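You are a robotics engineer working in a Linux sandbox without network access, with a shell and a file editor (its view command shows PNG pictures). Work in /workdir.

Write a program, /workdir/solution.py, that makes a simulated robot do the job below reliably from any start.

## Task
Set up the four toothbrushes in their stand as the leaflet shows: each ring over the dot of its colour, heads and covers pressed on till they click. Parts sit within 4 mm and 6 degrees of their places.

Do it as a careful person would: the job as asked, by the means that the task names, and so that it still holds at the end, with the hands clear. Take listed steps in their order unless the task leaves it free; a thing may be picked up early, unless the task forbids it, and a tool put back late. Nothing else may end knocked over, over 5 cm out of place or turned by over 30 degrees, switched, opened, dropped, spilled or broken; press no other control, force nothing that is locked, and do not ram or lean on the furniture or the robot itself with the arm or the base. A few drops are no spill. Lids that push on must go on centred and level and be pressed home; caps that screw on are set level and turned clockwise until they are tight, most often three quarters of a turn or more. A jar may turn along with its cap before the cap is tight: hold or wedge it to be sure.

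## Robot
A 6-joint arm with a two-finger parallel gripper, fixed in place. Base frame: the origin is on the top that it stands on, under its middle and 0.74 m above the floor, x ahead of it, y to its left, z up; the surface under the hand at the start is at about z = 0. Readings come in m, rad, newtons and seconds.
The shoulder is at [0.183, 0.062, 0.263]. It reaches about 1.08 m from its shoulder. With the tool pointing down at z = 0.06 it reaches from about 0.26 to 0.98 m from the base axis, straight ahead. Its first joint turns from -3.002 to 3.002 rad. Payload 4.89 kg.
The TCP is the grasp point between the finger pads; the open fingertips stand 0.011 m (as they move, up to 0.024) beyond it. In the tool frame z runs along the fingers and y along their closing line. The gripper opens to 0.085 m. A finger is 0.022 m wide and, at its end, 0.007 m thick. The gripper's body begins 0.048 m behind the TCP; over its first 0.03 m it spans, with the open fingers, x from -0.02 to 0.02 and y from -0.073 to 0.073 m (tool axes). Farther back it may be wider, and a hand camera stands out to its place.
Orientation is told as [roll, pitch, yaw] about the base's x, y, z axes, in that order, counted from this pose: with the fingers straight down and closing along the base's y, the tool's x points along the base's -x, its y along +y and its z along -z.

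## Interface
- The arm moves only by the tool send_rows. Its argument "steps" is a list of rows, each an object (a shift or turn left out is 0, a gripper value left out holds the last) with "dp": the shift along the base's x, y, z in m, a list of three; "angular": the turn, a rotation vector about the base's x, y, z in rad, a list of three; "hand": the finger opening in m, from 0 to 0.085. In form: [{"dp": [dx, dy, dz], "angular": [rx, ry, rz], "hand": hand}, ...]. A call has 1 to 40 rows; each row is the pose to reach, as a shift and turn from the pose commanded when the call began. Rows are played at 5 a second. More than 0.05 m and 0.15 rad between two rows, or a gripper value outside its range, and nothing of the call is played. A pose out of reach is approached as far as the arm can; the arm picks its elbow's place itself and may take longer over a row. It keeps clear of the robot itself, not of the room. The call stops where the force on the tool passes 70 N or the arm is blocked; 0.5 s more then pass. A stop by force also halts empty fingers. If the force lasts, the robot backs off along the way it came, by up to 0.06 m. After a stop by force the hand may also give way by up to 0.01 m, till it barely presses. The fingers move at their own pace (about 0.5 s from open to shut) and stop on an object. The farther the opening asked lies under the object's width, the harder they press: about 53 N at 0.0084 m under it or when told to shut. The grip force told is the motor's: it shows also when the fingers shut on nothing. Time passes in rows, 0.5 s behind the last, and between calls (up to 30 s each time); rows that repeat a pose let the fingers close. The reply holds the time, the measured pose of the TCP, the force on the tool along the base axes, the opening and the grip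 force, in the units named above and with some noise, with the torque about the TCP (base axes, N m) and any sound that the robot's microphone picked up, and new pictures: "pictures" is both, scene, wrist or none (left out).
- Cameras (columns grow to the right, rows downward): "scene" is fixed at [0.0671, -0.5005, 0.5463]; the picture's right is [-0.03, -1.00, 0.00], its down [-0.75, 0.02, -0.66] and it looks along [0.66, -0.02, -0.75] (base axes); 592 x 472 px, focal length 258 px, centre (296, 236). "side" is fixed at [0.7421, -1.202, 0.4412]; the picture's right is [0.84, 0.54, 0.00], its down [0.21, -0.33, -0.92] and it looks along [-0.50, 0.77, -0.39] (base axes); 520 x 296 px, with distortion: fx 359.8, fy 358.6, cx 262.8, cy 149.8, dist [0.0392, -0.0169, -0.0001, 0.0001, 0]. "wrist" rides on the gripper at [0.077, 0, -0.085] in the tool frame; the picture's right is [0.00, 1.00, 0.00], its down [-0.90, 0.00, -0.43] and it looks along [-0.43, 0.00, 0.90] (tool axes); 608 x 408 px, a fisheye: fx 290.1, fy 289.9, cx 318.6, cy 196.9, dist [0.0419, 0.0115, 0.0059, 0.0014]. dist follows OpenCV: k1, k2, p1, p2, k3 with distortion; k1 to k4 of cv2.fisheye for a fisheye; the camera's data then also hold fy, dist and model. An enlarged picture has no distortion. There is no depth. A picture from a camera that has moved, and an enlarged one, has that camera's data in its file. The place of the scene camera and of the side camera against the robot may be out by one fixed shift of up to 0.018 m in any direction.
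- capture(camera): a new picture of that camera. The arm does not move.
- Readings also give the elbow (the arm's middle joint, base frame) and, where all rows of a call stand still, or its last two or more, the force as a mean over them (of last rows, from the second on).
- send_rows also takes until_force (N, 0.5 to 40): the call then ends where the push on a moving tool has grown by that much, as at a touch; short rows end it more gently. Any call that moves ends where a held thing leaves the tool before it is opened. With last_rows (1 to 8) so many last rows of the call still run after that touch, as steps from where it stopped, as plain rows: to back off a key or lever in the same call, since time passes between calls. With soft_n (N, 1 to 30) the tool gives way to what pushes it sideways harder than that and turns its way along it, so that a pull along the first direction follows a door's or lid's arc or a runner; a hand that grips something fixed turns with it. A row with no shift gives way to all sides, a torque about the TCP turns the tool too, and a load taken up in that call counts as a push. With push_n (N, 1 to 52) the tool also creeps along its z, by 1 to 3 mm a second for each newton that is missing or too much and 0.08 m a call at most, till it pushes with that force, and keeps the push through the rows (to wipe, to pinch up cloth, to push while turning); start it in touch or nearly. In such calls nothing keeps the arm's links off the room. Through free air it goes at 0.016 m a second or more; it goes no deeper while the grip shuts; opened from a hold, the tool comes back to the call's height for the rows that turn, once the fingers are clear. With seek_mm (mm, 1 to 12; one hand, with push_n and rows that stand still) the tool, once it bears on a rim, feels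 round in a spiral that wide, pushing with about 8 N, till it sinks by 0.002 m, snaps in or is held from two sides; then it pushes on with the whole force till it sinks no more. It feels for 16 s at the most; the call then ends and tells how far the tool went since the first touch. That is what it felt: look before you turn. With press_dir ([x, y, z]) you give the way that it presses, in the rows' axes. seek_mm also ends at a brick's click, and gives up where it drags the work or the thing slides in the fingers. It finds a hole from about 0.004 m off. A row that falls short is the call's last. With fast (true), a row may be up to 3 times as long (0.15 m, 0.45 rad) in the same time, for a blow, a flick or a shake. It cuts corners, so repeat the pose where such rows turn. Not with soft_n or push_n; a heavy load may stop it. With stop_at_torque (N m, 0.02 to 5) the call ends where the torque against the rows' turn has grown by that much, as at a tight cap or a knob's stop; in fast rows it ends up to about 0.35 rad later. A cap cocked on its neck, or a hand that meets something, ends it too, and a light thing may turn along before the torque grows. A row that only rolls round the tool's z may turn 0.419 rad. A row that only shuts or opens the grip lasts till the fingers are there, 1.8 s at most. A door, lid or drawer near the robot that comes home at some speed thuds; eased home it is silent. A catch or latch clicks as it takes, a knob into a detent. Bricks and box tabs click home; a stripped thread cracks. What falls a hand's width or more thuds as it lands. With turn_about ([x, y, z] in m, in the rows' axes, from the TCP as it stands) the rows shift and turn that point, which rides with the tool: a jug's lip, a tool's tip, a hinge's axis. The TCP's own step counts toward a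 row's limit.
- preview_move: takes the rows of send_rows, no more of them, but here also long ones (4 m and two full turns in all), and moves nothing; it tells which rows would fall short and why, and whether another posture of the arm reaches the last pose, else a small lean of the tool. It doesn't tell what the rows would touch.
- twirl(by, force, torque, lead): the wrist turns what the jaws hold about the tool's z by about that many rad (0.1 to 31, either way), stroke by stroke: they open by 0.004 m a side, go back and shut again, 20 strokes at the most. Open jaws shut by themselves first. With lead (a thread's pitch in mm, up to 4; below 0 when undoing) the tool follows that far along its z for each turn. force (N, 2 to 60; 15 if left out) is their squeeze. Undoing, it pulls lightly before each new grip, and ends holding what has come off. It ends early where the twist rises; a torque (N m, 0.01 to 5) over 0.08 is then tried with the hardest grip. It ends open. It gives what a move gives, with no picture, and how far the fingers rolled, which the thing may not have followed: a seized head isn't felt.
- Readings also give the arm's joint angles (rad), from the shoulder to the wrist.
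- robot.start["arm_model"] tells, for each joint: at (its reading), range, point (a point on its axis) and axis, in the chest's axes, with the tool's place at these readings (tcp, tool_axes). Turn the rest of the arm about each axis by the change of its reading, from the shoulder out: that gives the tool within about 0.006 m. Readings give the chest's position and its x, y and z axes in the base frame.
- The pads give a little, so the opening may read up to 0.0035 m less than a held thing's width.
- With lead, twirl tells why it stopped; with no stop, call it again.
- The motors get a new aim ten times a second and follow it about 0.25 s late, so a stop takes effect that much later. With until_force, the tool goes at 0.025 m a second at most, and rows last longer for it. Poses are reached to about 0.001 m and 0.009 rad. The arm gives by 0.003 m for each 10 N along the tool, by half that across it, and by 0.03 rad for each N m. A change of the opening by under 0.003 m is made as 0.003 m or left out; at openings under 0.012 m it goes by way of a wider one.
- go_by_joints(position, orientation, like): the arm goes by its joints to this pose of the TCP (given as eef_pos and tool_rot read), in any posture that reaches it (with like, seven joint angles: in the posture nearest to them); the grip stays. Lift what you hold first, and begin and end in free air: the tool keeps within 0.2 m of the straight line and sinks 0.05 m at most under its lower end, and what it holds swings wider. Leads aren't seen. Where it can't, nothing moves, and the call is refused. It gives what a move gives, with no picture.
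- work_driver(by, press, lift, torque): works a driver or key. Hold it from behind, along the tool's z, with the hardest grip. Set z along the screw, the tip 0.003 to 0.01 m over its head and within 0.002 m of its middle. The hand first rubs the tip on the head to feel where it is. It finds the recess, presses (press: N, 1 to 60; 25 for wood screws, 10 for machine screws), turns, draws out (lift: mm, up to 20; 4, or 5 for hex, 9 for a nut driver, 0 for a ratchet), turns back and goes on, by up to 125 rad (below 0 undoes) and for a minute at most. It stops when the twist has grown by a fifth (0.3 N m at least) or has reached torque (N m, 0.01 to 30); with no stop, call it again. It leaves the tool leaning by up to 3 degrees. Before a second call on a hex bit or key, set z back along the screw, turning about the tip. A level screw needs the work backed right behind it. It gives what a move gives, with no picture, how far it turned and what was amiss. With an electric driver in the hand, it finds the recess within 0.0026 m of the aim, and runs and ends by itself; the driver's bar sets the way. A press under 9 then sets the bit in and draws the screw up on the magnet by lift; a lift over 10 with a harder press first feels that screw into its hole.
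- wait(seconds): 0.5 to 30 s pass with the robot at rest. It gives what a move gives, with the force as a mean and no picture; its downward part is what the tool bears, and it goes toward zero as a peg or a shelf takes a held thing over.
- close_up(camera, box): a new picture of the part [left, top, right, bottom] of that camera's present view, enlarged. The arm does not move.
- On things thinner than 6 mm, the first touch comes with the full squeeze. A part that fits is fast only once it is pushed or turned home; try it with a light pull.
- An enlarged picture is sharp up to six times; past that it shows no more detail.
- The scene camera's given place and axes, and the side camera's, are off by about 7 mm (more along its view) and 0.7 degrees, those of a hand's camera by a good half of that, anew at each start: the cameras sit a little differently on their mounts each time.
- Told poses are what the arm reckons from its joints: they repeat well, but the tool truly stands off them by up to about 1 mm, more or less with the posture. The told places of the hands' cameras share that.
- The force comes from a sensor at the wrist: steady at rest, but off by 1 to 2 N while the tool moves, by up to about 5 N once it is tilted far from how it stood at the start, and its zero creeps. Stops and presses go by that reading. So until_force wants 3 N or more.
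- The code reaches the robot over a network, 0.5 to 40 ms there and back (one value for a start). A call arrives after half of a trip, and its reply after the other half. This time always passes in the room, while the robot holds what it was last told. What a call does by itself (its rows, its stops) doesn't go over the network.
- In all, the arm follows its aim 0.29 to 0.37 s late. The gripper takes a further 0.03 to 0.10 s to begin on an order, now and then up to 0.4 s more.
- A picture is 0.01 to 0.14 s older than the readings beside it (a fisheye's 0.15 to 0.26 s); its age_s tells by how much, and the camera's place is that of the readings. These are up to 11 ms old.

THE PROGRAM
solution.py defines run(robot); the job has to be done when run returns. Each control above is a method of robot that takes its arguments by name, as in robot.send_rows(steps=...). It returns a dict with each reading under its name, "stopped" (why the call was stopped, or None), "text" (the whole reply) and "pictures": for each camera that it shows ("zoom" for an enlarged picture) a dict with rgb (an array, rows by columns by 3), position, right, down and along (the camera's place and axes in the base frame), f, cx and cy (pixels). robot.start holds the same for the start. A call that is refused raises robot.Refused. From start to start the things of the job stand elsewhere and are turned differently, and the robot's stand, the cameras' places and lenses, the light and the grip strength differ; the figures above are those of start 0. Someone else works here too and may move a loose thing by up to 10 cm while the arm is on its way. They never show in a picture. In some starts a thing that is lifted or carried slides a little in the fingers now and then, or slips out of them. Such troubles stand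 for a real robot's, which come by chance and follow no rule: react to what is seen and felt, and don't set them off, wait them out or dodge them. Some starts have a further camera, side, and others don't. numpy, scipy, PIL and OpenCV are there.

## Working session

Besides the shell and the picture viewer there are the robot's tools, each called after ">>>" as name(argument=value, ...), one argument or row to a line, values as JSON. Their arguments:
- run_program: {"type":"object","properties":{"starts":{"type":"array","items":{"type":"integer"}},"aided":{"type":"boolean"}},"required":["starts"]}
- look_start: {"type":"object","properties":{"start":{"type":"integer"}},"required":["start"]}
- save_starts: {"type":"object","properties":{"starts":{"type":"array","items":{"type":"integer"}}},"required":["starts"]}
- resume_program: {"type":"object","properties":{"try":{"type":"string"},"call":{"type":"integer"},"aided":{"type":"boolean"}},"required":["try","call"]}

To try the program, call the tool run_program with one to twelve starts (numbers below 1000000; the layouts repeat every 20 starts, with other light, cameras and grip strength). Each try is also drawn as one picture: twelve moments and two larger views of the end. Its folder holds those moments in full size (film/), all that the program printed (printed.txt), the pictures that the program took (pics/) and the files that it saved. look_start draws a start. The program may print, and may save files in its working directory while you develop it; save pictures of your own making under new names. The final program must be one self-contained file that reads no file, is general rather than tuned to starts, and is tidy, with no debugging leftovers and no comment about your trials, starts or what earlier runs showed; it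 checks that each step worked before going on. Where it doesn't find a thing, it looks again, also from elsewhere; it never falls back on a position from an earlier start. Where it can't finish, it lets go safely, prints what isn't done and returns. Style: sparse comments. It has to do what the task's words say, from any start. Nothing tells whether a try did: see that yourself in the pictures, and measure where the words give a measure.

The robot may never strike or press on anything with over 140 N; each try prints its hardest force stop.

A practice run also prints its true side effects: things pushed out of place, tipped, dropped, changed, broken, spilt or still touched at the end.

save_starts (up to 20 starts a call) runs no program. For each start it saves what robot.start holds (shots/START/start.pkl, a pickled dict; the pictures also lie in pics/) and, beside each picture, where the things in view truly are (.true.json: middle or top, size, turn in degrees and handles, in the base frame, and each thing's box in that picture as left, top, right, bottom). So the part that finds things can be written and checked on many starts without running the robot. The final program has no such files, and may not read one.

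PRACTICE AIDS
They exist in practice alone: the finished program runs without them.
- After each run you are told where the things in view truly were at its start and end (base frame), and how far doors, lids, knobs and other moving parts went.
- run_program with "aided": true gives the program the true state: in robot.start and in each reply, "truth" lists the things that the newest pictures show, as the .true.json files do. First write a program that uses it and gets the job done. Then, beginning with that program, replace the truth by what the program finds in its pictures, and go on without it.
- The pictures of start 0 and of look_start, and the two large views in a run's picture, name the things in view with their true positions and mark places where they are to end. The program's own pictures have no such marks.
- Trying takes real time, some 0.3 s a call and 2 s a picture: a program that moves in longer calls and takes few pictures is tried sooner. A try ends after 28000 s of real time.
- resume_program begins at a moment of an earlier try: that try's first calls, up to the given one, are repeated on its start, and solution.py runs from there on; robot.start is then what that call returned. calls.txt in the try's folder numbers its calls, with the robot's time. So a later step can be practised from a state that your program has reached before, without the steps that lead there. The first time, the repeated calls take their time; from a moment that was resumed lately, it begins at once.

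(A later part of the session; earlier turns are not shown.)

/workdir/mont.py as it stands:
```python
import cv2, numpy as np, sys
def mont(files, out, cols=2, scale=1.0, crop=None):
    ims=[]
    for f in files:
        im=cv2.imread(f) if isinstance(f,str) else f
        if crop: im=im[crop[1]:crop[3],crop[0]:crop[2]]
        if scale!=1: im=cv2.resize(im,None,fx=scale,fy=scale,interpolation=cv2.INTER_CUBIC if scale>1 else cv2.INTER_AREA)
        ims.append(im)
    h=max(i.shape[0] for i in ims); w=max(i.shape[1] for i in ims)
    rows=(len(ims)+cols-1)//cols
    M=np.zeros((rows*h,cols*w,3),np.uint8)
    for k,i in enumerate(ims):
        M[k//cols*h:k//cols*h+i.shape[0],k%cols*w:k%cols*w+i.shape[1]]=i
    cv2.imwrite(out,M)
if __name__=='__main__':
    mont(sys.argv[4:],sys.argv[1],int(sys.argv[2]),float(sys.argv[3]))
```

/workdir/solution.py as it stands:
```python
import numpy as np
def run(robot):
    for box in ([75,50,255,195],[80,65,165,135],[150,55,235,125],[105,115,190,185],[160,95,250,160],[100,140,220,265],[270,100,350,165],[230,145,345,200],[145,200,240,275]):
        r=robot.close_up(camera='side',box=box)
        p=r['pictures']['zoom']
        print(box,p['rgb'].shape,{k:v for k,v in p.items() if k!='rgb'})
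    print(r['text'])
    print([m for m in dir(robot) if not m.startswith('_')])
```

>>> run_program(
  starts=[0],
)

```text
start 0: the program ran to its end; ended at 0 s after 9 calls; force stops 0; side effects: none; picture: runs/002_start0/film.png
truly, at the start (base frame, m): toothbrush stand middle [0.351, -0.481, 0.018], turned -157.0 degrees; toothbrush handle middle [0.247, -0.88, 0.078], turned 90.0 degrees; blue marker ring middle [0.409, -0.815, 0.004], turned 111.0 degrees; toothbrush handle middle [0.247, -0.82, 0.078], turned 90.0 degrees; pink marker ring middle [0.323, -0.88, 0.008], turned 90.0 degrees; toothbrush handle middle [0.247, -0.76, 0.078], turned 90.0 degrees; green marker ring middle [0.323, -0.7, 0.008], turned 90.0 degrees; toothbrush handle middle [0.247, -0.7, 0.078], turned 90.0 degrees; orange marker ring middle [0.348, -0.815, 0.008], turned -17.0 degrees; sonic brush head middle [0.324, -0.3, 0.037], turned 90.0 degrees; travel cover middle [0.247, -0.3, 0.047], turned 90.0 degrees; sonic brush head middle [0.324, -0.24, 0.037], turned 90.0 degrees; travel cover middle [0.247, -0.24, 0.047], turned 90.0 degrees; sonic brush head middle [0.324, -0.18, 0.037], turned 90.0 degrees; travel cover middle [0.247, -0.18, 0.047], turned 90.0 degrees; sonic brush head middle [0.324, -0.12, 0.037], turned 90.0 degrees
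truly, at the end (base frame, m): toothbrush stand middle [0.351, -0.481, 0.018], turned -157.0 degrees; toothbrush handle middle [0.247, -0.88, 0.078], turned 90.0 degrees; blue marker ring middle [0.409, -0.815, 0.004], turned 111.0 degrees; toothbrush handle middle [0.247, -0.82, 0.078], turned 90.0 degrees; pink marker ring middle [0.323, -0.88, 0.008], turned 90.0 degrees; toothbrush handle middle [0.247, -0.76, 0.078], turned 90.0 degrees; green marker ring middle [0.323, -0.7, 0.008], turned 90.0 degrees; toothbrush handle middle [0.247, -0.7, 0.078], turned 90.0 degrees; orange marker ring middle [0.348, -0.815, 0.008], turned -17.0 degrees; sonic brush head middle [0.324, -0.3, 0.037], turned 90.0 degrees; travel cover middle [0.247, -0.3, 0.047], turned 90.0 degrees; sonic brush head middle [0.324, -0.24, 0.037], turned 90.0 degrees; travel cover middle [0.247, -0.24, 0.047], turned 90.0 degrees; sonic brush head middle [0.324, -0.18, 0.037], turned 90.0 degrees; travel cover middle [0.247, -0.18, 0.047], turned 90.0 degrees; sonic brush head middle [0.324, -0.12, 0.037], turned 90.0 degrees
[75, 50, 255, 195] (295, 520, 3) {'position': array([ 0.7421, -1.202 ,  0.4412]), 'right': array([0.8403, 0.5421, 0.    ]), 'down': array([ 0.2137, -0.3312, -0.919 ]), 'along': array([-0.4982,  0.7723, -0.3942]), 'f': 731.9, 'cx': 457.1, 'cy': 203.1, 'age_s': 0.093}
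[80, 65, 165, 135] (295, 520, 3) {'position': array([ 0.7421, -1.202 ,  0.4412]), 'right': array([0.8403, 0.5421, 0.    ]), 'down': array([ 0.2137, -0.3312, -0.919 ]), 'along': array([-0.4982,  0.7723, -0.3942]), 'f': 1518.3, 'cx': 847.6, 'cy': 357.2, 'age_s': 0.08}
[150, 55, 235, 125] (295, 520, 3) {'position': array([ 0.7421, -1.202 ,  0.4412]), 'right': array([0.8403, 0.5421, 0.    ]), 'down': array([ 0.2137, -0.3312, -0.919 ]), 'along': array([-0.4982,  0.7723, -0.3942]), 'f': 1516.5, 'cx': 555.0, 'cy': 399.6, 'age_s': 0.09}
[105, 115, 190, 185] (295, 520, 3) {'position': array([ 0.7421, -1.202 ,  0.4412]), 'right': array([0.8403, 0.5421, 0.    ]), 'down': array([ 0.2137, -0.3312, -0.919 ]), 'along': array([-0.4982,  0.7723, -0.3942]), 'f': 1516.5, 'cx': 743.4, 'cy': 146.7, 'age_s': 0.1}
[160, 95, 250, 160] (295, 520, 3) {'position': array([ 0.7421, -1.202 ,  0.4412]), 'right': array([0.8403, 0.5421, 0.    ]), 'down': array([ 0.2137, -0.3312, -0.919 ]), 'along': array([-0.4982,  0.7723, -0.3942]), 'f': 1629.8, 'cx': 521.0, 'cy': 248.9, 'age_s': 0.087}
[100, 140, 220, 265] (295, 520, 3) {'position': array([ 0.7421, -1.202 ,  0.4412]), 'right': array([0.8403, 0.5421, 0.    ]), 'down': array([ 0.2137, -0.3312, -0.919 ]), 'along': array([-0.4982,  0.7723, -0.3942]), 'f': 850.4, 'cx': 501.3, 'cy': 23.1, 'age_s': 0.107}
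[270, 100, 350, 165] (295, 520, 3) {'position': array([ 0.7421, -1.202 ,  0.4412]), 'right': array([0.8403, 0.5421, 0.    ]), 'down': array([ 0.2137, -0.3312, -0.919 ]), 'along': array([-0.4982,  0.7723, -0.3942]), 'f': 1629.8, 'cx': 46.4, 'cy': 226.0, 'age_s': 0.083}
[230, 145, 345, 200] (295, 520, 3) {'position': array([ 0.7421, -1.202 ,  0.4412]), 'right': array([0.8403, 0.5421, 0.    ]), 'down': array([ 0.2137, -0.3312, -0.919 ]), 'along': array([-0.4982,  0.7723, -0.3942]), 'f': 1629.8, 'cx': 148.4, 'cy': 44.4, 'age_s': 0.093}
[145, 200, 240, 275] (295, 520, 3) {'position': array([ 0.7421, -1.202 ,  0.4412]), 'right': array([0.8403, 0.5421, 0.    ]), 'down': array([ 0.2137, -0.3312, -0.919 ]), 'along': array([-0.4982,  0.7723, -0.3942]), 'f': 1419.5, 'cx': 536.2, 'cy': -198.1, 'age_s': 0.08}
3.95 times; it has an f, cx and cy of its own
['Refused', 'start']
```

```bash
cd /workdir; ls runs/002_start0 runs/002_start0/pics; P=runs/002_start0/pics; python3 mont.py v/a.png 2 1.8 $(ls $P/*zoom*.png | sed -n 2,5p);  python3 mont.py v/b.png 2 1.8 $(ls $P/*zoom*.png | sed -n 6,9p)
```

```text
runs/002_start0:
calls.txt
film
film.png
pics
printed.txt
solution.py

runs/002_start0/pics:
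000_scene.json
000_scene.png
000_side.json
000_side.png
000_wrist.json
000_wrist.png
001_zoom.json
001_zoom.png
002_zoom.json
002_zoom.png
003_zoom.json
003_zoom.png
004_zoom.json
004_zoom.png
005_zoom.json
005_zoom.png
006_zoom.json
006_zoom.png
007_zoom.json
007_zoom.png
008_zoom.json
008_zoom.png
009_zoom.json
009_zoom.png
```

View /workdir/v/a.png

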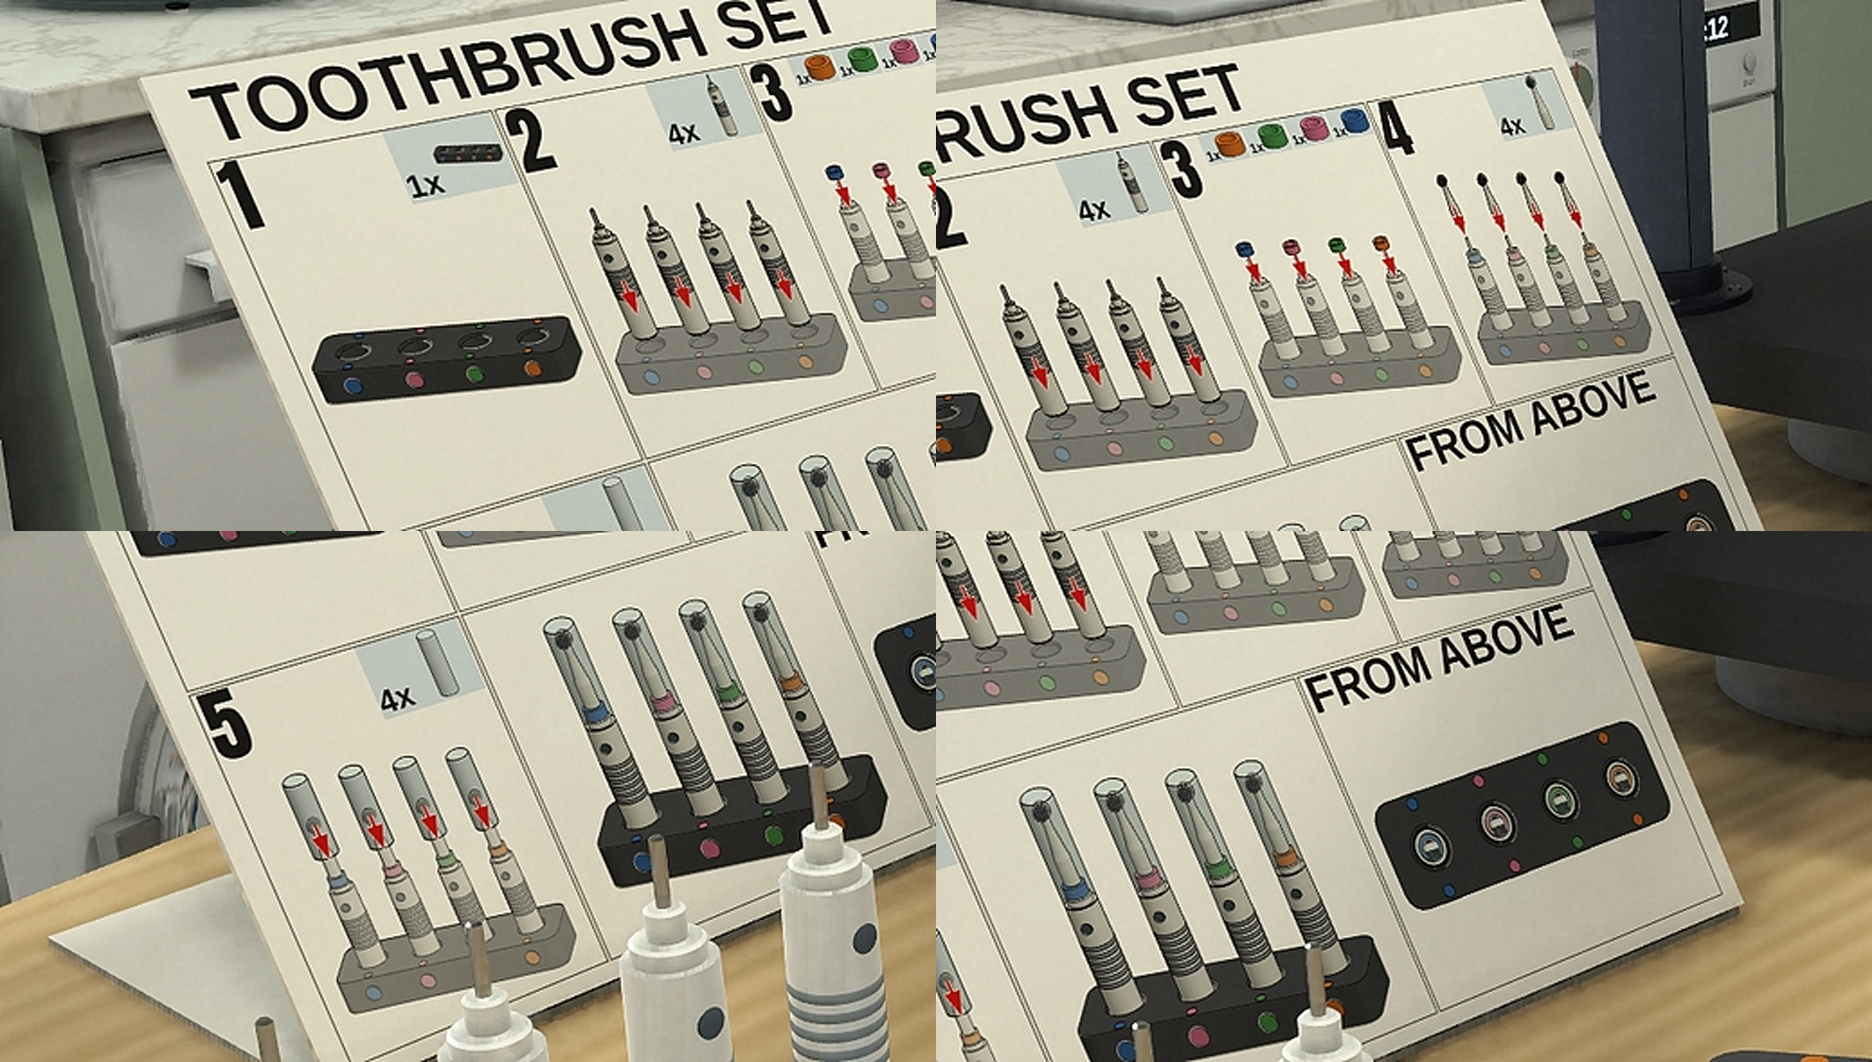

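View /workdir/v/b.png

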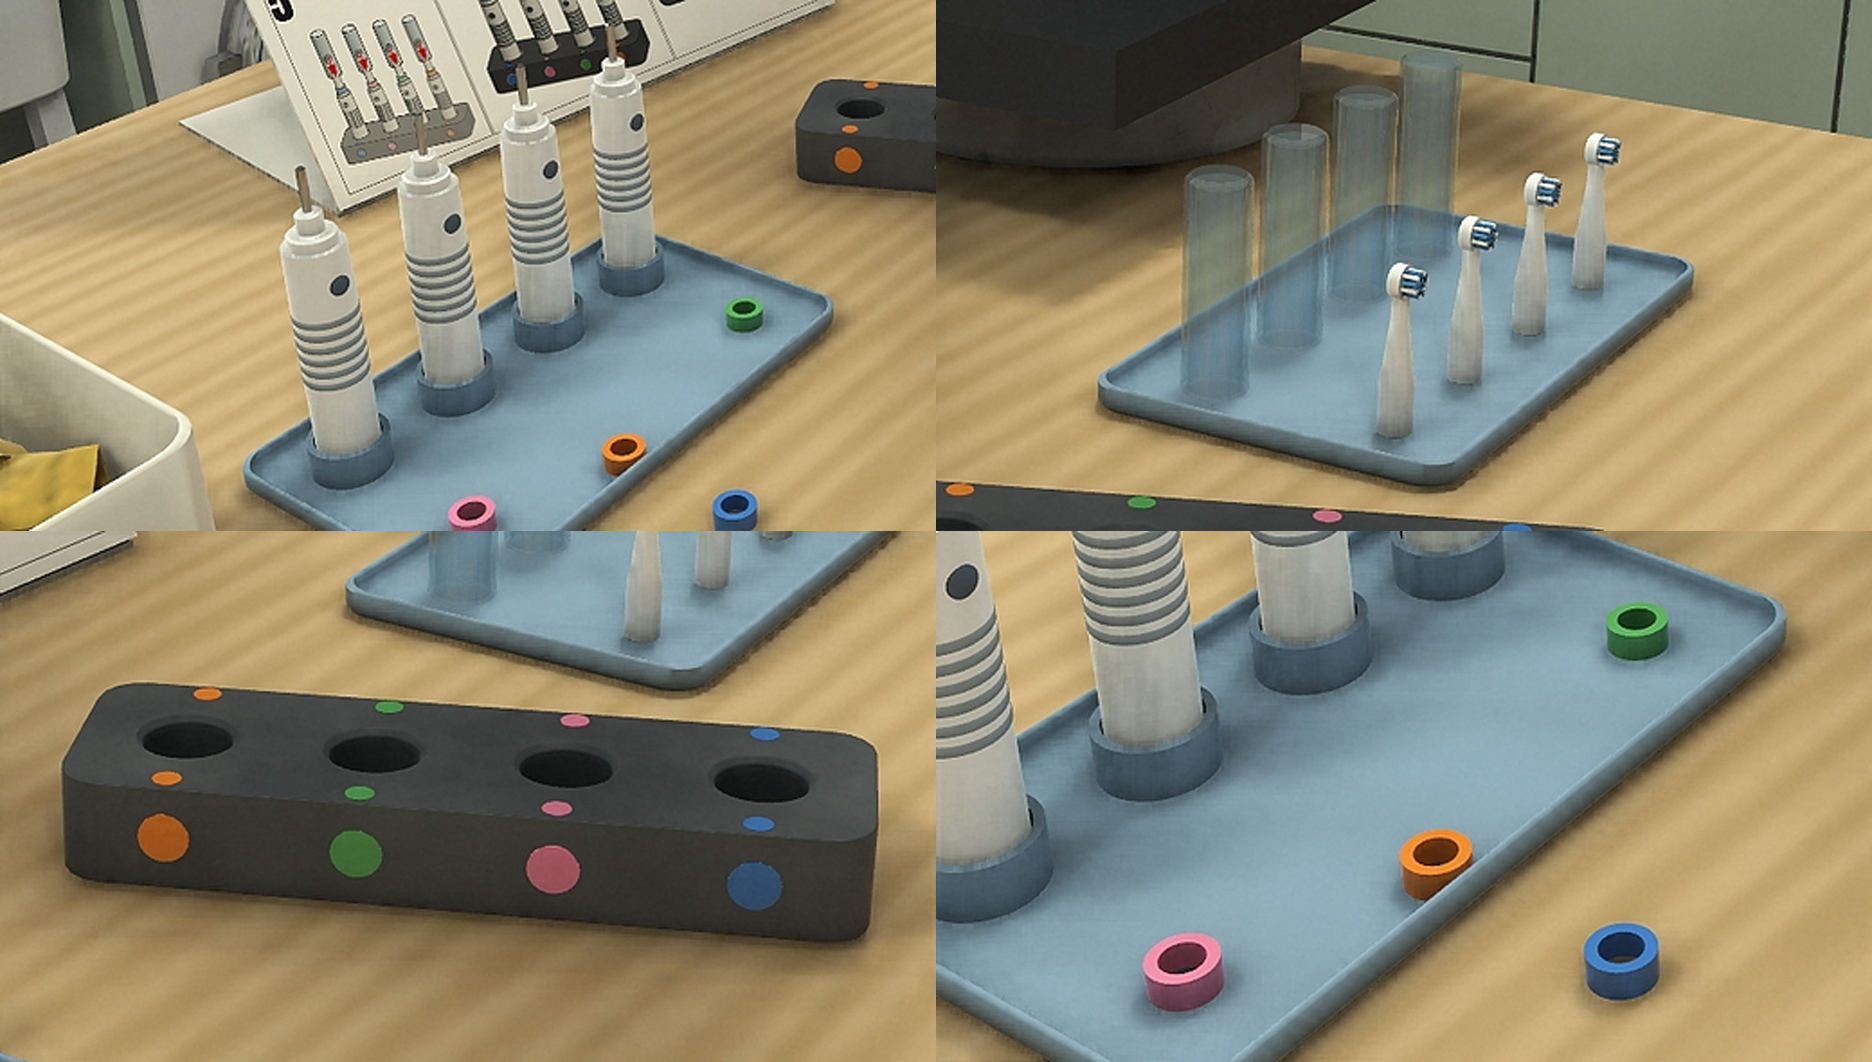

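```bash
cd /workdir; cat > base.py <<'E'
import numpy as np, pickle
from scipy.spatial.transform import Rotation as Rot
R0=np.diag([-1.,1.,-1.])
def rz(a): return Rot.from_rotvec([0,0,a]).as_matrix()
def toolR(yaw,pitch=0.,roll=0.): return Rot.from_euler('xyz',[roll,pitch,yaw]).as_matrix()@R0
class A:
    def __init__(s,robot):
        s.r=robot; s.upd(robot.start); s.log=[]
    def upd(s,r):
        s.last=r; s.p=np.array(r['eef_pos']); s.R=Rot.from_euler('xyz',r['tool_rot']).as_matrix()@R0
        return r
    def go(s,p,R=None,hand=None,v=0.04,w=0.13,hold=1,**kw):
        R=s.R if R is None else R
        d=np.array(p)-s.p; a=Rot.from_matrix(R@s.R.T).as_rotvec()
        n=int(max(1,np.ceil(np.linalg.norm(d)/v),np.ceil(np.linalg.norm(a)/w)))
        rows=[dict(dp=list(d*k/n),angular=list(a*k/n)) for k in list(range(1,n+1))+[n]*hold]
        if hand is not None:
            for r in rows: r['hand']=hand
        return s.upd(s.r.send_rows(steps=rows,**kw))
    def hand(s,h,n=3):
        return s.upd(s.r.send_rows(steps=[dict(hand=h)]*n))
    def pic(s,box=None):
        r=s.r.capture(camera='wrist') if box is None else s.r.close_up(camera='wrist',box=box)
        p=r['pictures']['wrist' if box is None else 'zoom']
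        s.log.append(dict(pic=p,p=s.p,R=s.R,box=box)); return p
    def save(s): pickle.dump(s.log,open('log.pkl','wb'))
    def show(s,t=''):
        r=s.last; print(t,'t',r['time_s'],'p',r['eef_pos'],'rot',r['tool_rot'],'F',r['contact_force'],'T',r['ft_torque'],'w',r['gripper_width'],r['grasp_force'],'stop',r['stopped'],r.get('sound',''))
E
cat base.py - > solution.py <<'E'
def run(robot):
    a=A(robot)
    print(robot.start['truth'][:2] if isinstance(robot.start['truth'],list) else robot.start['truth'])
    r=a.go([0.351,-0.481,0.25],toolR(0)); print(r['text']); print(list(r)); a.pic()
    for yaw in (0.4,-1.17,-2.74):
        a.go([0.351,-0.481,0.2],toolR(yaw)); a.show(); a.pic()
    a.go([0.351,-0.481,0.12],toolR(-1.17)); a.show(); a.pic()
    r=robot.close_up(camera='wrist',box=[250,130,390,230]); print(r['text'],list(r),{k:v for k,v in r['pictures']['zoom'].items() if k!='rgb'})
    a.go([0.351,-0.481,0.25],toolR(-1.17)); a.show()
    a.go([0.26,-0.76,0.25],toolR(-3.14)); a.show(); a.pic()
    a.go([0.247,-0.76,0.19],toolR(-3.14)); a.show(); a.pic(); a.pic([268,130,368,200]);a.pic([218,60,418,260])
    a.go([0.26,-0.76,0.25],toolR(-3.14)); a.show()
    a.go([0.3,-0.24,0.22],toolR(-3.14)); a.show(); a.pic()
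    a.go([0.324,-0.24,0.13],toolR(-3.14)); a.show(); a.pic(); a.pic([268,130,368,200]);a.pic([218,60,418,260])
    a.go([0.247,-0.24,0.14],toolR(-3.14)); a.show(); a.pic(); a.pic([218,100,418,260])
    a.save()
E
```

```text
(no output)
```

>>> run_program(
  starts=[0],
  aided=true,
)

```text
start 0: the program ran to its end; ended at 28 s after 28 calls; force stops 0; side effects: none; picture: runs/003_start0/film.png
truly, at the start (base frame, m): toothbrush stand middle [0.351, -0.481, 0.018], turned -157.0 degrees; toothbrush handle middle [0.247, -0.88, 0.078], turned 90.0 degrees; blue marker ring middle [0.409, -0.815, 0.004], turned 111.0 degrees; toothbrush handle middle [0.247, -0.82, 0.078], turned 90.0 degrees; pink marker ring middle [0.323, -0.88, 0.008], turned 90.0 degrees; toothbrush handle middle [0.247, -0.76, 0.078], turned 90.0 degrees; green marker ring middle [0.323, -0.7, 0.008], turned 90.0 degrees; toothbrush handle middle [0.247, -0.7, 0.078], turned 90.0 degrees; orange marker ring middle [0.348, -0.815, 0.008], turned -17.0 degrees; sonic brush head middle [0.324, -0.3, 0.037], turned 90.0 degrees; travel cover middle [0.247, -0.3, 0.047], turned 90.0 degrees; sonic brush head middle [0.324, -0.24, 0.037], turned 90.0 degrees; travel cover middle [0.247, -0.24, 0.047], turned 90.0 degrees; sonic brush head middle [0.324, -0.18, 0.037], turned 90.0 degrees; travel cover middle [0.247, -0.18, 0.047], turned 90.0 degrees; sonic brush head middle [0.324, -0.12, 0.037], turned 90.0 degrees
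truly, at the end (base frame, m): toothbrush stand middle [0.351, -0.481, 0.018], turned -157.0 degrees; toothbrush handle middle [0.247, -0.88, 0.078], turned 90.0 degrees; blue marker ring middle [0.409, -0.815, 0.004], turned 111.0 degrees; toothbrush handle middle [0.247, -0.82, 0.078], turned 90.0 degrees; pink marker ring middle [0.323, -0.88, 0.008], turned 90.0 degrees; toothbrush handle middle [0.247, -0.76, 0.078], turned 90.0 degrees; green marker ring middle [0.323, -0.7, 0.008], turned 90.0 degrees; toothbrush handle middle [0.247, -0.7, 0.078], turned 90.0 degrees; orange marker ring middle [0.348, -0.815, 0.008], turned -17.0 degrees; sonic brush head middle [0.324, -0.3, 0.037], turned 90.0 degrees; travel cover middle [0.247, -0.3, 0.047], turned 90.0 degrees; sonic brush head middle [0.324, -0.24, 0.037], turned 90.0 degrees; travel cover middle [0.247, -0.24, 0.047], turned 90.0 degrees; sonic brush head middle [0.324, -0.18, 0.037], turned 90.0 degrees; travel cover middle [0.247, -0.18, 0.047], turned 90.0 degrees; sonic brush head middle [0.324, -0.12, 0.037], turned 90.0 degrees
27, 0.147], 'yaw': 90.0, 'tilt': 0, 'foot_top_z': [0.004, 0.151]}]
time_s: 1.8
eef_pos: [0.3513, -0.4813, 0.2501]
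tool_rot: [0.0, -0.002, 0.0]
contact_force: [0.1, 0.5, -0.2]
ft_torque: [-0.08, 0.02, 0.0]
gripper_width: 0.0853
grasp_force: 0.0
joint angles: [-1.267, 0.237, 0.0, 1.822, 2.061, 1.569, -1.269]
elbow: [0.0962, -0.0929, 0.6761]
joints allow a turn about the tool's z of: [4.189, -1.745]
chest position: [0.0, -0.0001, 0.263]
chest axes: [[1.0, -0.0001, 0.0], [0.0001, 1.0, 0.0], [0.0, 0.0, 1.0]]
['stopped', 'text', 'time_s', 'eef_pos', 'tool_rot', 'contact_force', 'ft_torque', 'gripper_width', 'grasp_force', 'joint angles', 'elbow', "joints allow a turn about the tool's z of", 'chest position', 'chest axes', 'truth', 'pictures']
 t 3.5 p [0.3509, -0.4805, 0.2001] rot [0.002, -0.002, 0.4] F [-0.1, 0.2, -0.4] T [-0.03, -0.02, 0.02] w 0.0853 0.1 stop None 
 t 6.9 p [0.3508, -0.481, 0.1997] rot [0.004, 0.005, -1.171] F [0.1, -0.5, -0.5] T [0.07, 0.01, 0.01] w 0.0853 0.1 stop None 
 t 10.3 p [0.3505, -0.481, 0.2] rot [-0.009, 0.002, -2.737] F [0.2, 0.3, -0.1] T [-0.06, 0.02, 0.0] w 0.0853 0.0 stop None 
 t 13.7 p [0.3511, -0.4816, 0.12] rot [0.005, 0.0, -1.175] F [0.3, 0.1, 0.4] T [0.0, 0.04, 0.01] w 0.0853 0.0 stop None 
4.20 times; it has an f, cx and cy of its own ['stopped', 'text', '4.20 times; it has an f, cx and cy of its own', 'truth', 'pictures'] {'position': array([ 0.3213, -0.411 ,  0.2042]), 'right': array([0.9223, 0.3865, 0.0061]), 'down': array([ 0.3464, -0.8334,  0.4304]), 'along': array([ 0.1715, -0.3949, -0.9026]), 'f': 1218.3, 'cx': 297.5, 'cy': 378.1, 'age_s': 0.163}
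 t 15.4 p [0.3511, -0.4805, 0.2508] rot [0.002, -0.007, -1.166] F [-0.2, -0.1, 0.1] T [-0.01, -0.03, -0.02] w 0.0853 0.0 stop None 
 t 19.4 p [0.26, -0.7597, 0.2496] rot [-0.009, 0.0, -3.14] F [0.0, 0.3, -0.3] T [-0.05, 0.01, 0.0] w 0.0853 0.1 stop None 
 t 20.6 p [0.2474, -0.7603, 0.1896] rot [0.0, 0.0, -3.14] F [-0.2, -0.2, -0.1] T [0.03, 0.0, 0.01] w 0.0853 0.0 stop None 
 t 21.9 p [0.26, -0.7596, 0.2504] rot [0.0, 0.0, -3.138] F [-0.5, 0.4, 0.1] T [-0.07, -0.07, -0.02] w 0.0853 0.1 stop None 
 t 25.5 p [0.2999, -0.2403, 0.2194] rot [0.004, 0.002, -3.14] F [-0.5, 0.1, -0.3] T [-0.03, -0.08, -0.01] w 0.0853 0.0 stop None 
 t 26.9 p [0.3235, -0.2399, 0.1305] rot [0.002, 0.002, -3.14] F [-0.1, 0.6, 0.5] T [-0.1, -0.03, 0.01] w 0.0853 0.0 stop None 
 t 28.2 p [0.248, -0.24, 0.1396] rot [0.004, 0.003, -3.14] F [-0.3, 0.5, -0.5] T [-0.06, -0.06, 0.0] w 0.0853 0.1 stop None
```

```bash
cd /workdir; P=runs/003_start0/pics; ls $P/*.png | xargs -n1 basename | tr '\n' ' '; ls runs/003_start0; head -c 600 runs/003_start0/printed.txt; python3 mont.py v/a.png 3 1 $(ls $P/*.png | sed -n 4,12p);  python3 mont.py v/b.png 3 1 $(ls $P/*.png | sed -n 13,21p)
```

```text
000_scene.png 000_side.png 000_wrist.png 002_wrist.png 004_wrist.png 007_wrist.png 009_wrist.png 012_wrist.png 013_zoom.png 017_wrist.png 019_wrist.png 020_zoom.png 021_zoom.png 025_wrist.png 027_wrist.png 028_zoom.png 029_zoom.png 031_wrist.png 032_zoom.png calls.txt
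film
film.png
log.pkl
pics
printed.txt
solution.py
[{'name': 'toothbrush stand', 'centre': [0.351, -0.481, 0.018], 'size': [0.25, 0.076, 0.036], 'yaw': -157.0, 'tilt': 0, 'foot_top_z': [0.0, 0.036]}, {'name': 'toothbrush handle', 'centre': [0.247, -0.88, 0.078], 'size': [0.027, 0.027, 0.147], 'yaw': 90.0, 'tilt': 0, 'foot_top_z': [0.004, 0.151]}]
time_s: 1.8
eef_pos: [0.3513, -0.4813, 0.2501]
tool_rot: [0.0, -0.002, 0.0]
contact_force: [0.1, 0.5, -0.2]
ft_torque: [-0.08, 0.02, 0.0]
gripper_width: 0.0853
grasp_force: 0.0
joint angles: [-1.267, 0.237, 0.0, 1.822, 2.061, 1.569, -1.269]
elbow: [0.0962, -0.0929, 0.6761]
joints allow a turn about th
```

View /workdir/v/a.png

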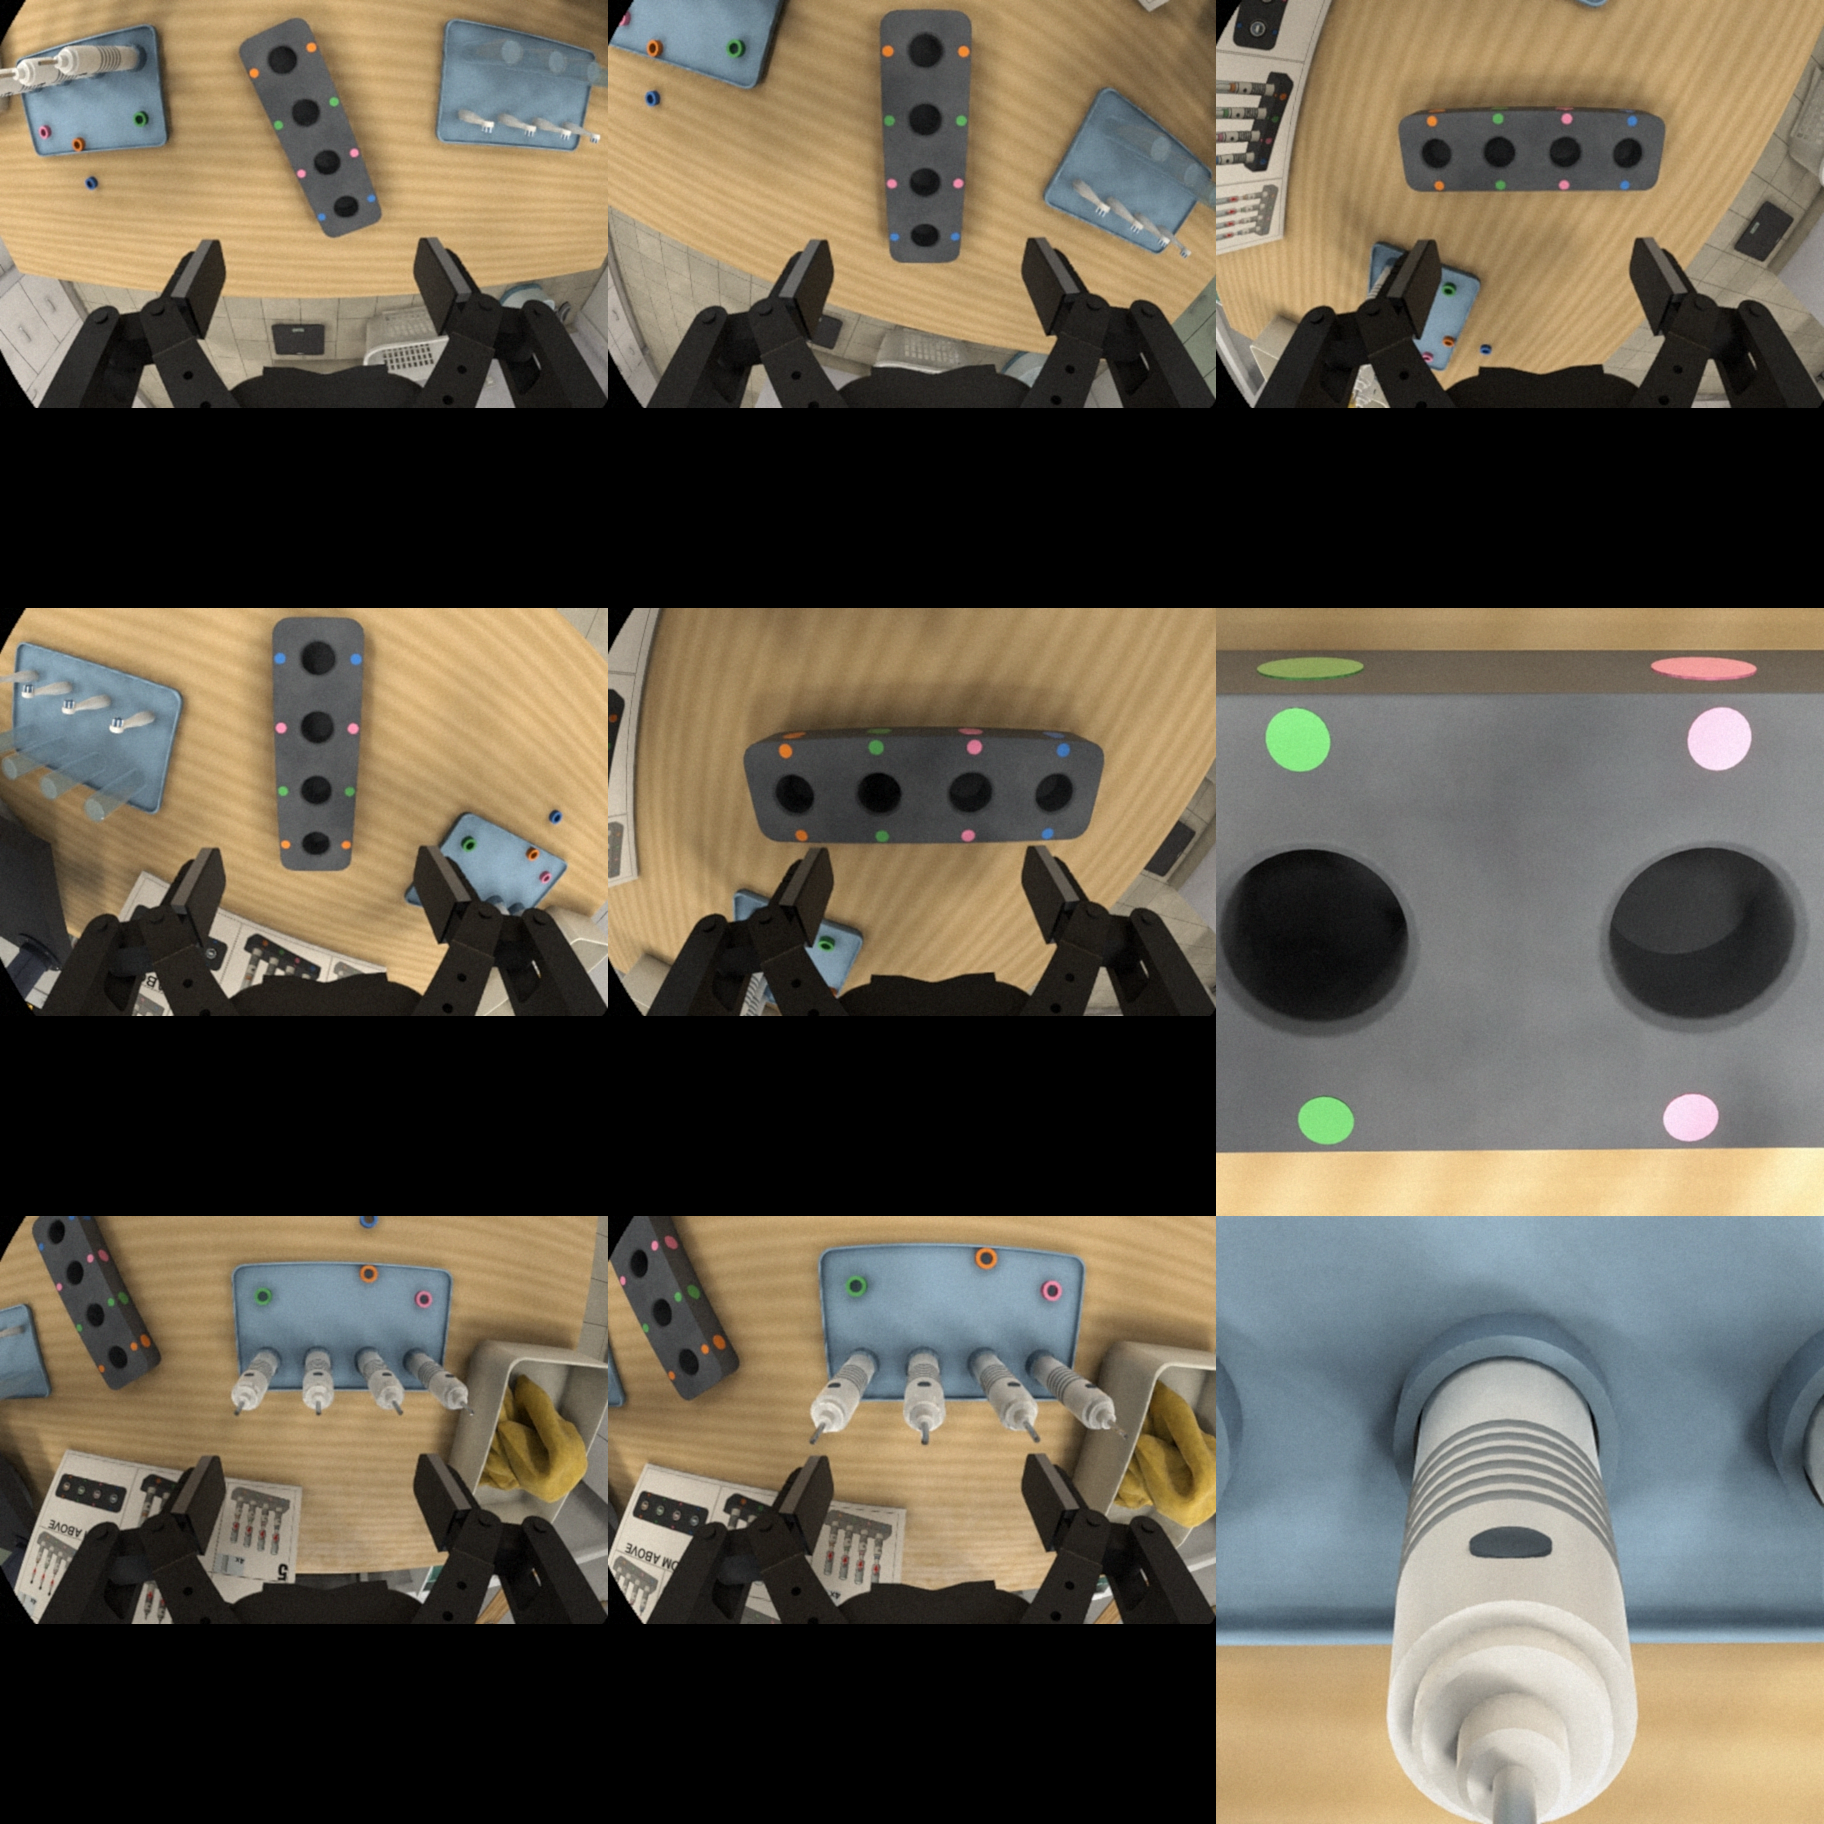

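View /workdir/v/b.png

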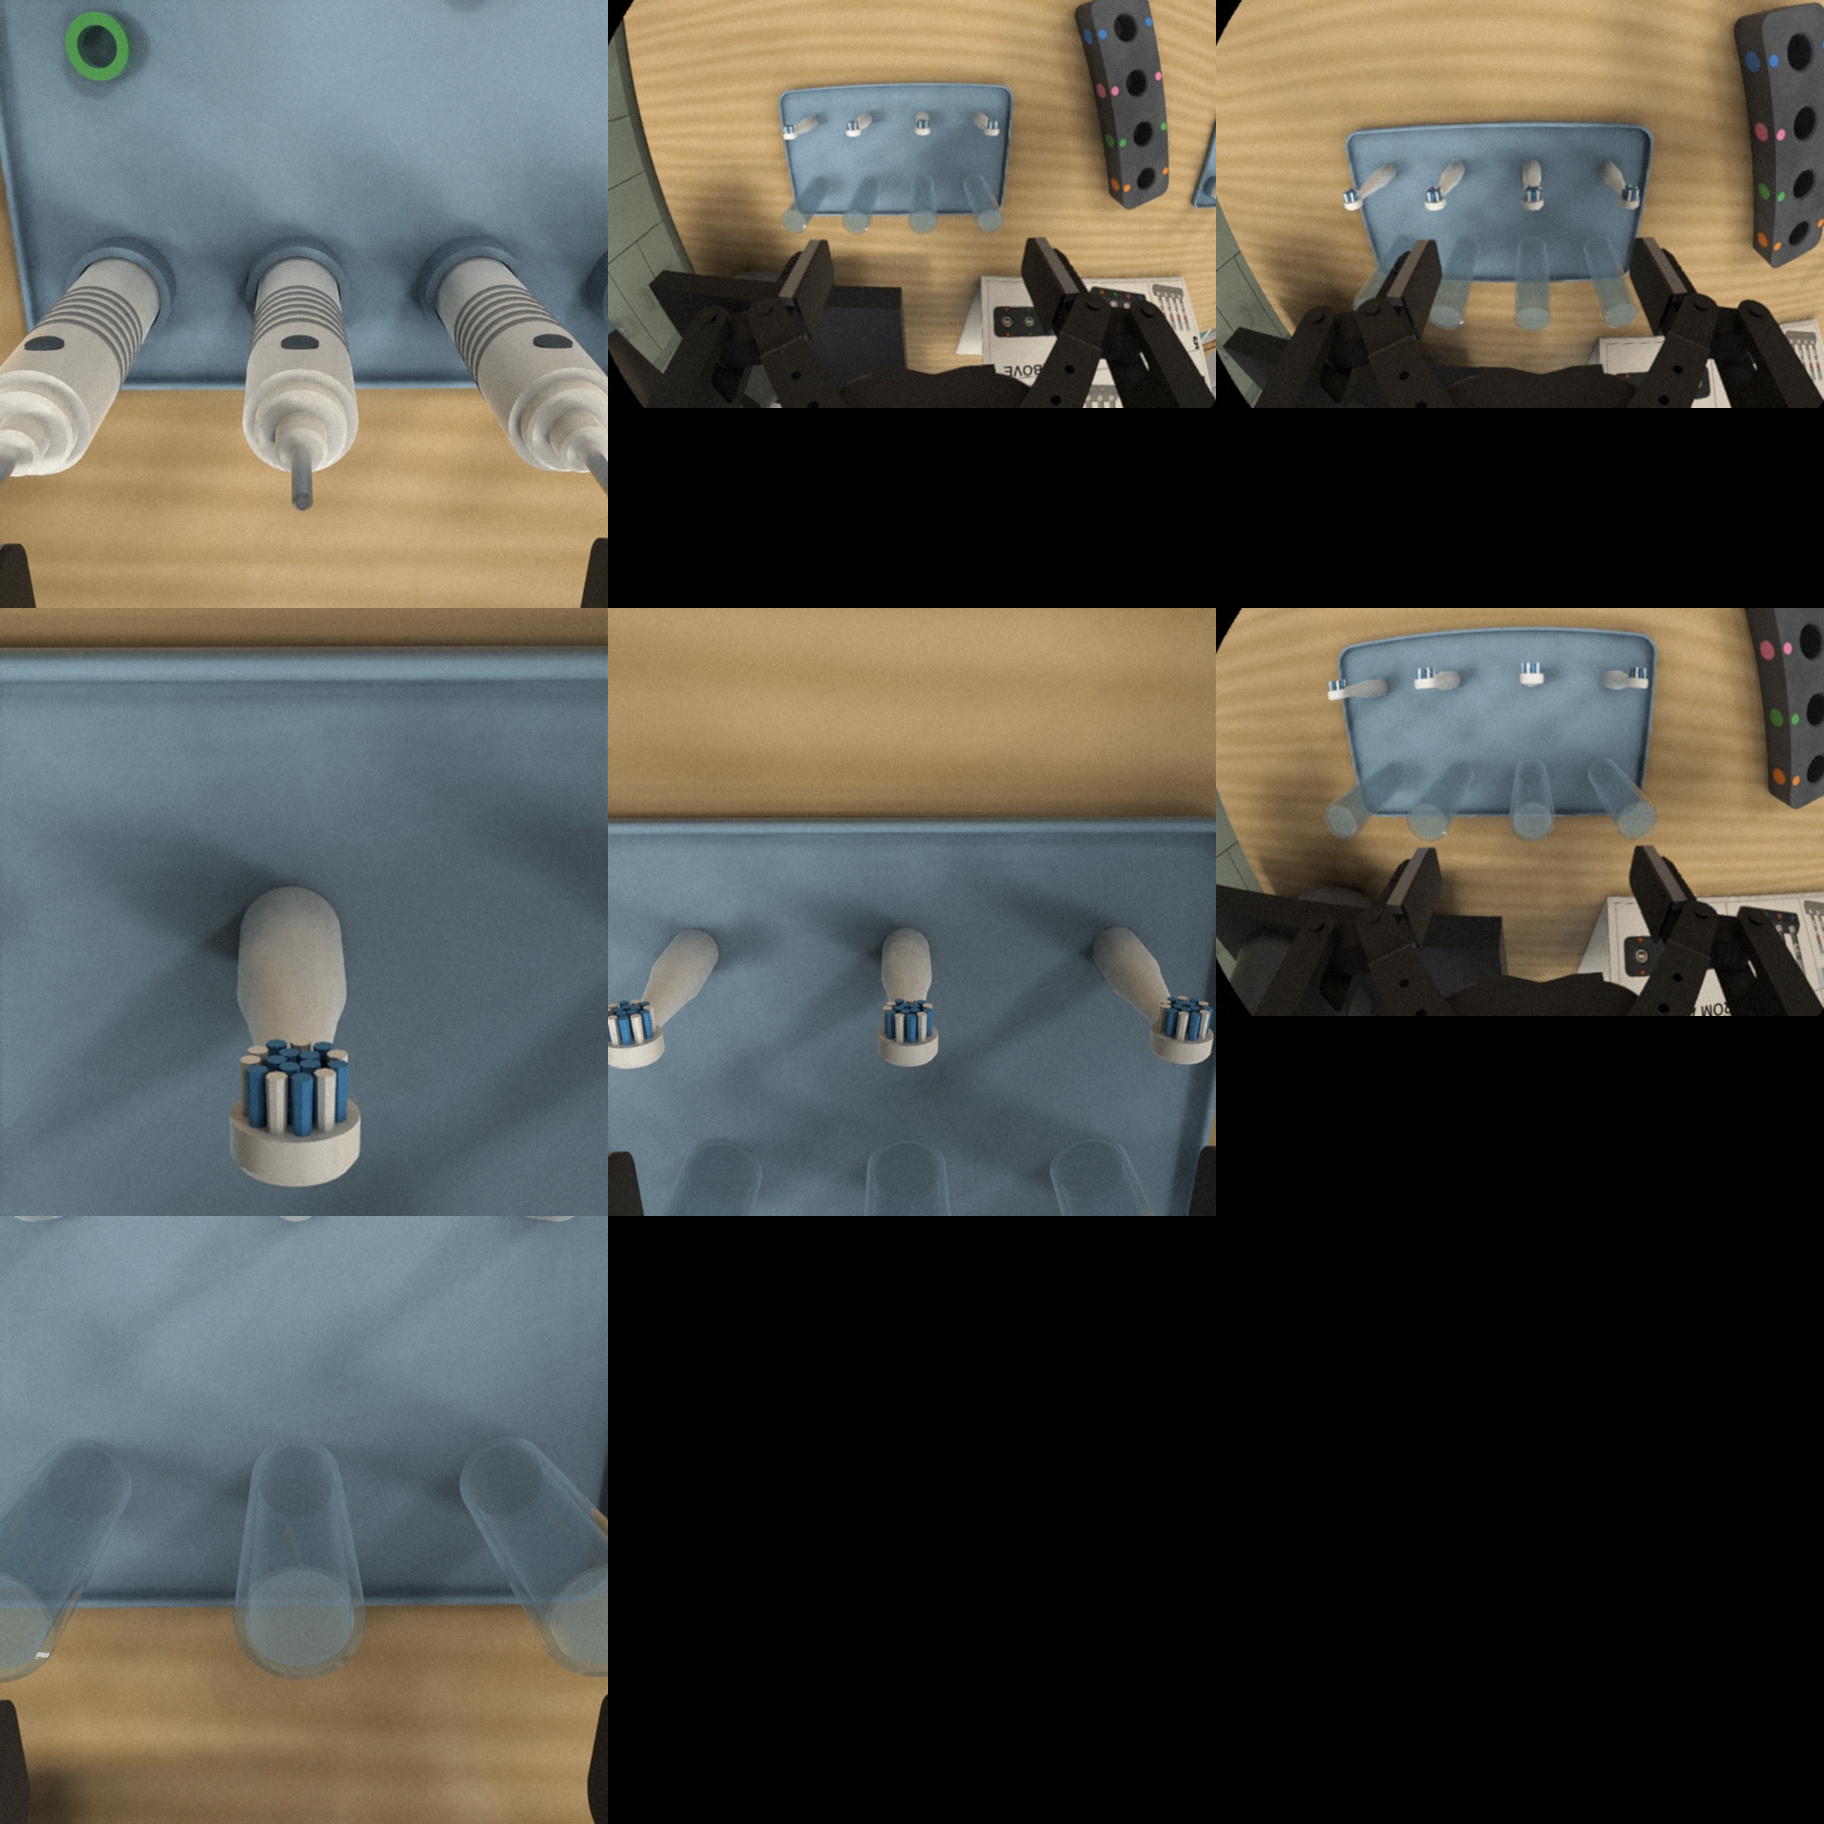

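```bash
cd /workdir; cat >> base.py <<'E'
    def look(s,P,half):
        Pc=np.array([[0,1,0],[-0.9014,0,-0.4331],[-0.4331,0,0.9014]])@(s.R.T@(np.array(P)-s.p)-np.array([0.077,0,-0.085]))
        th=np.arctan2(np.hypot(Pc[0],Pc[1]),Pc[2]); td=th*(1+0.0419*th**2+0.0115*th**4)
        k=290*td/max(1e-9,np.hypot(Pc[0],Pc[1])); u=318.6+k*Pc[0]; v=196.9+k*Pc[1]
        return s.pic([int(max(0,u-half)),int(max(0,v-half)),int(min(608,u+half)),int(min(408,v+half))])
    def aim(s,P,yaw,lean,dist):
        R=rz(yaw)@Rot.from_rotvec([0,lean,0]).as_matrix()@R0
        al=R@np.array([-0.4331,0,0.9014]); C=np.array(P)-dist*al
        return s.go(C-R@np.array([0.077,0,-0.085]),R,hold=2)
E
cat base.py - > solution.py <<'E'
def run(robot):
    a=A(robot)
    S=[0.351,-0.481,0.036]
    for yaw,lean,d in [(0.4,0,0.28),(1.2,0.2,0.28),(0.4,-0.3,0.28),(-1.17,0.0,0.25),(-1.17,0.45,0.25),(-1.17,-0.3,0.25),(-2.74,0.0,0.28),(-2.74,0.45,0.28),(-2.74,-0.3,0.28),(-3.9,0.2,0.3)]:
        a.aim(S,yaw,lean,d); a.show(); a.pic(); a.look(S,130)
    a.go([0.4,-0.6,0.3],toolR(-3.14))
    a.go([0.4,-0.7,0.3],toolR(-3.14))
    H=[0.247,-0.70,0.13]
    a.aim(H,-3.14,-0.7,0.2); a.show(); a.pic(); a.look(H,34); a.look([0.247,-0.70,0.09],60); a.look([0.247,-0.70,0.03],50)
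    a.go([0.4,-0.7,0.3],toolR(-3.14))
    a.go([0.323,-0.7,0.2],toolR(-3.14))
    a.aim([0.323,-0.7,0.013],-3.14,0.447,0.22); a.show(); a.look([0.323,-0.7,0.013],34)
    a.go([0.323,-0.7,0.3],toolR(-3.14))
    a.go([0.4,-0.3,0.25],toolR(-3.14))
    H=[0.324,-0.3,0.04]
    a.aim(H,-3.14,-0.45,0.22); a.show(); a.pic(); a.look(H,50); a.look([0.247,-0.3,0.047],50)
    a.go([0.4,-0.3,0.25],toolR(-3.14))
    a.go([0.33,-0.3,0.25],toolR(-4.0))
    a.aim(H,-4.0,-0.45,0.22); a.show(); a.pic(); a.look(H,50); a.look([0.247,-0.3,0.047],50)
    a.save()
E
```

```text
(no output)
```

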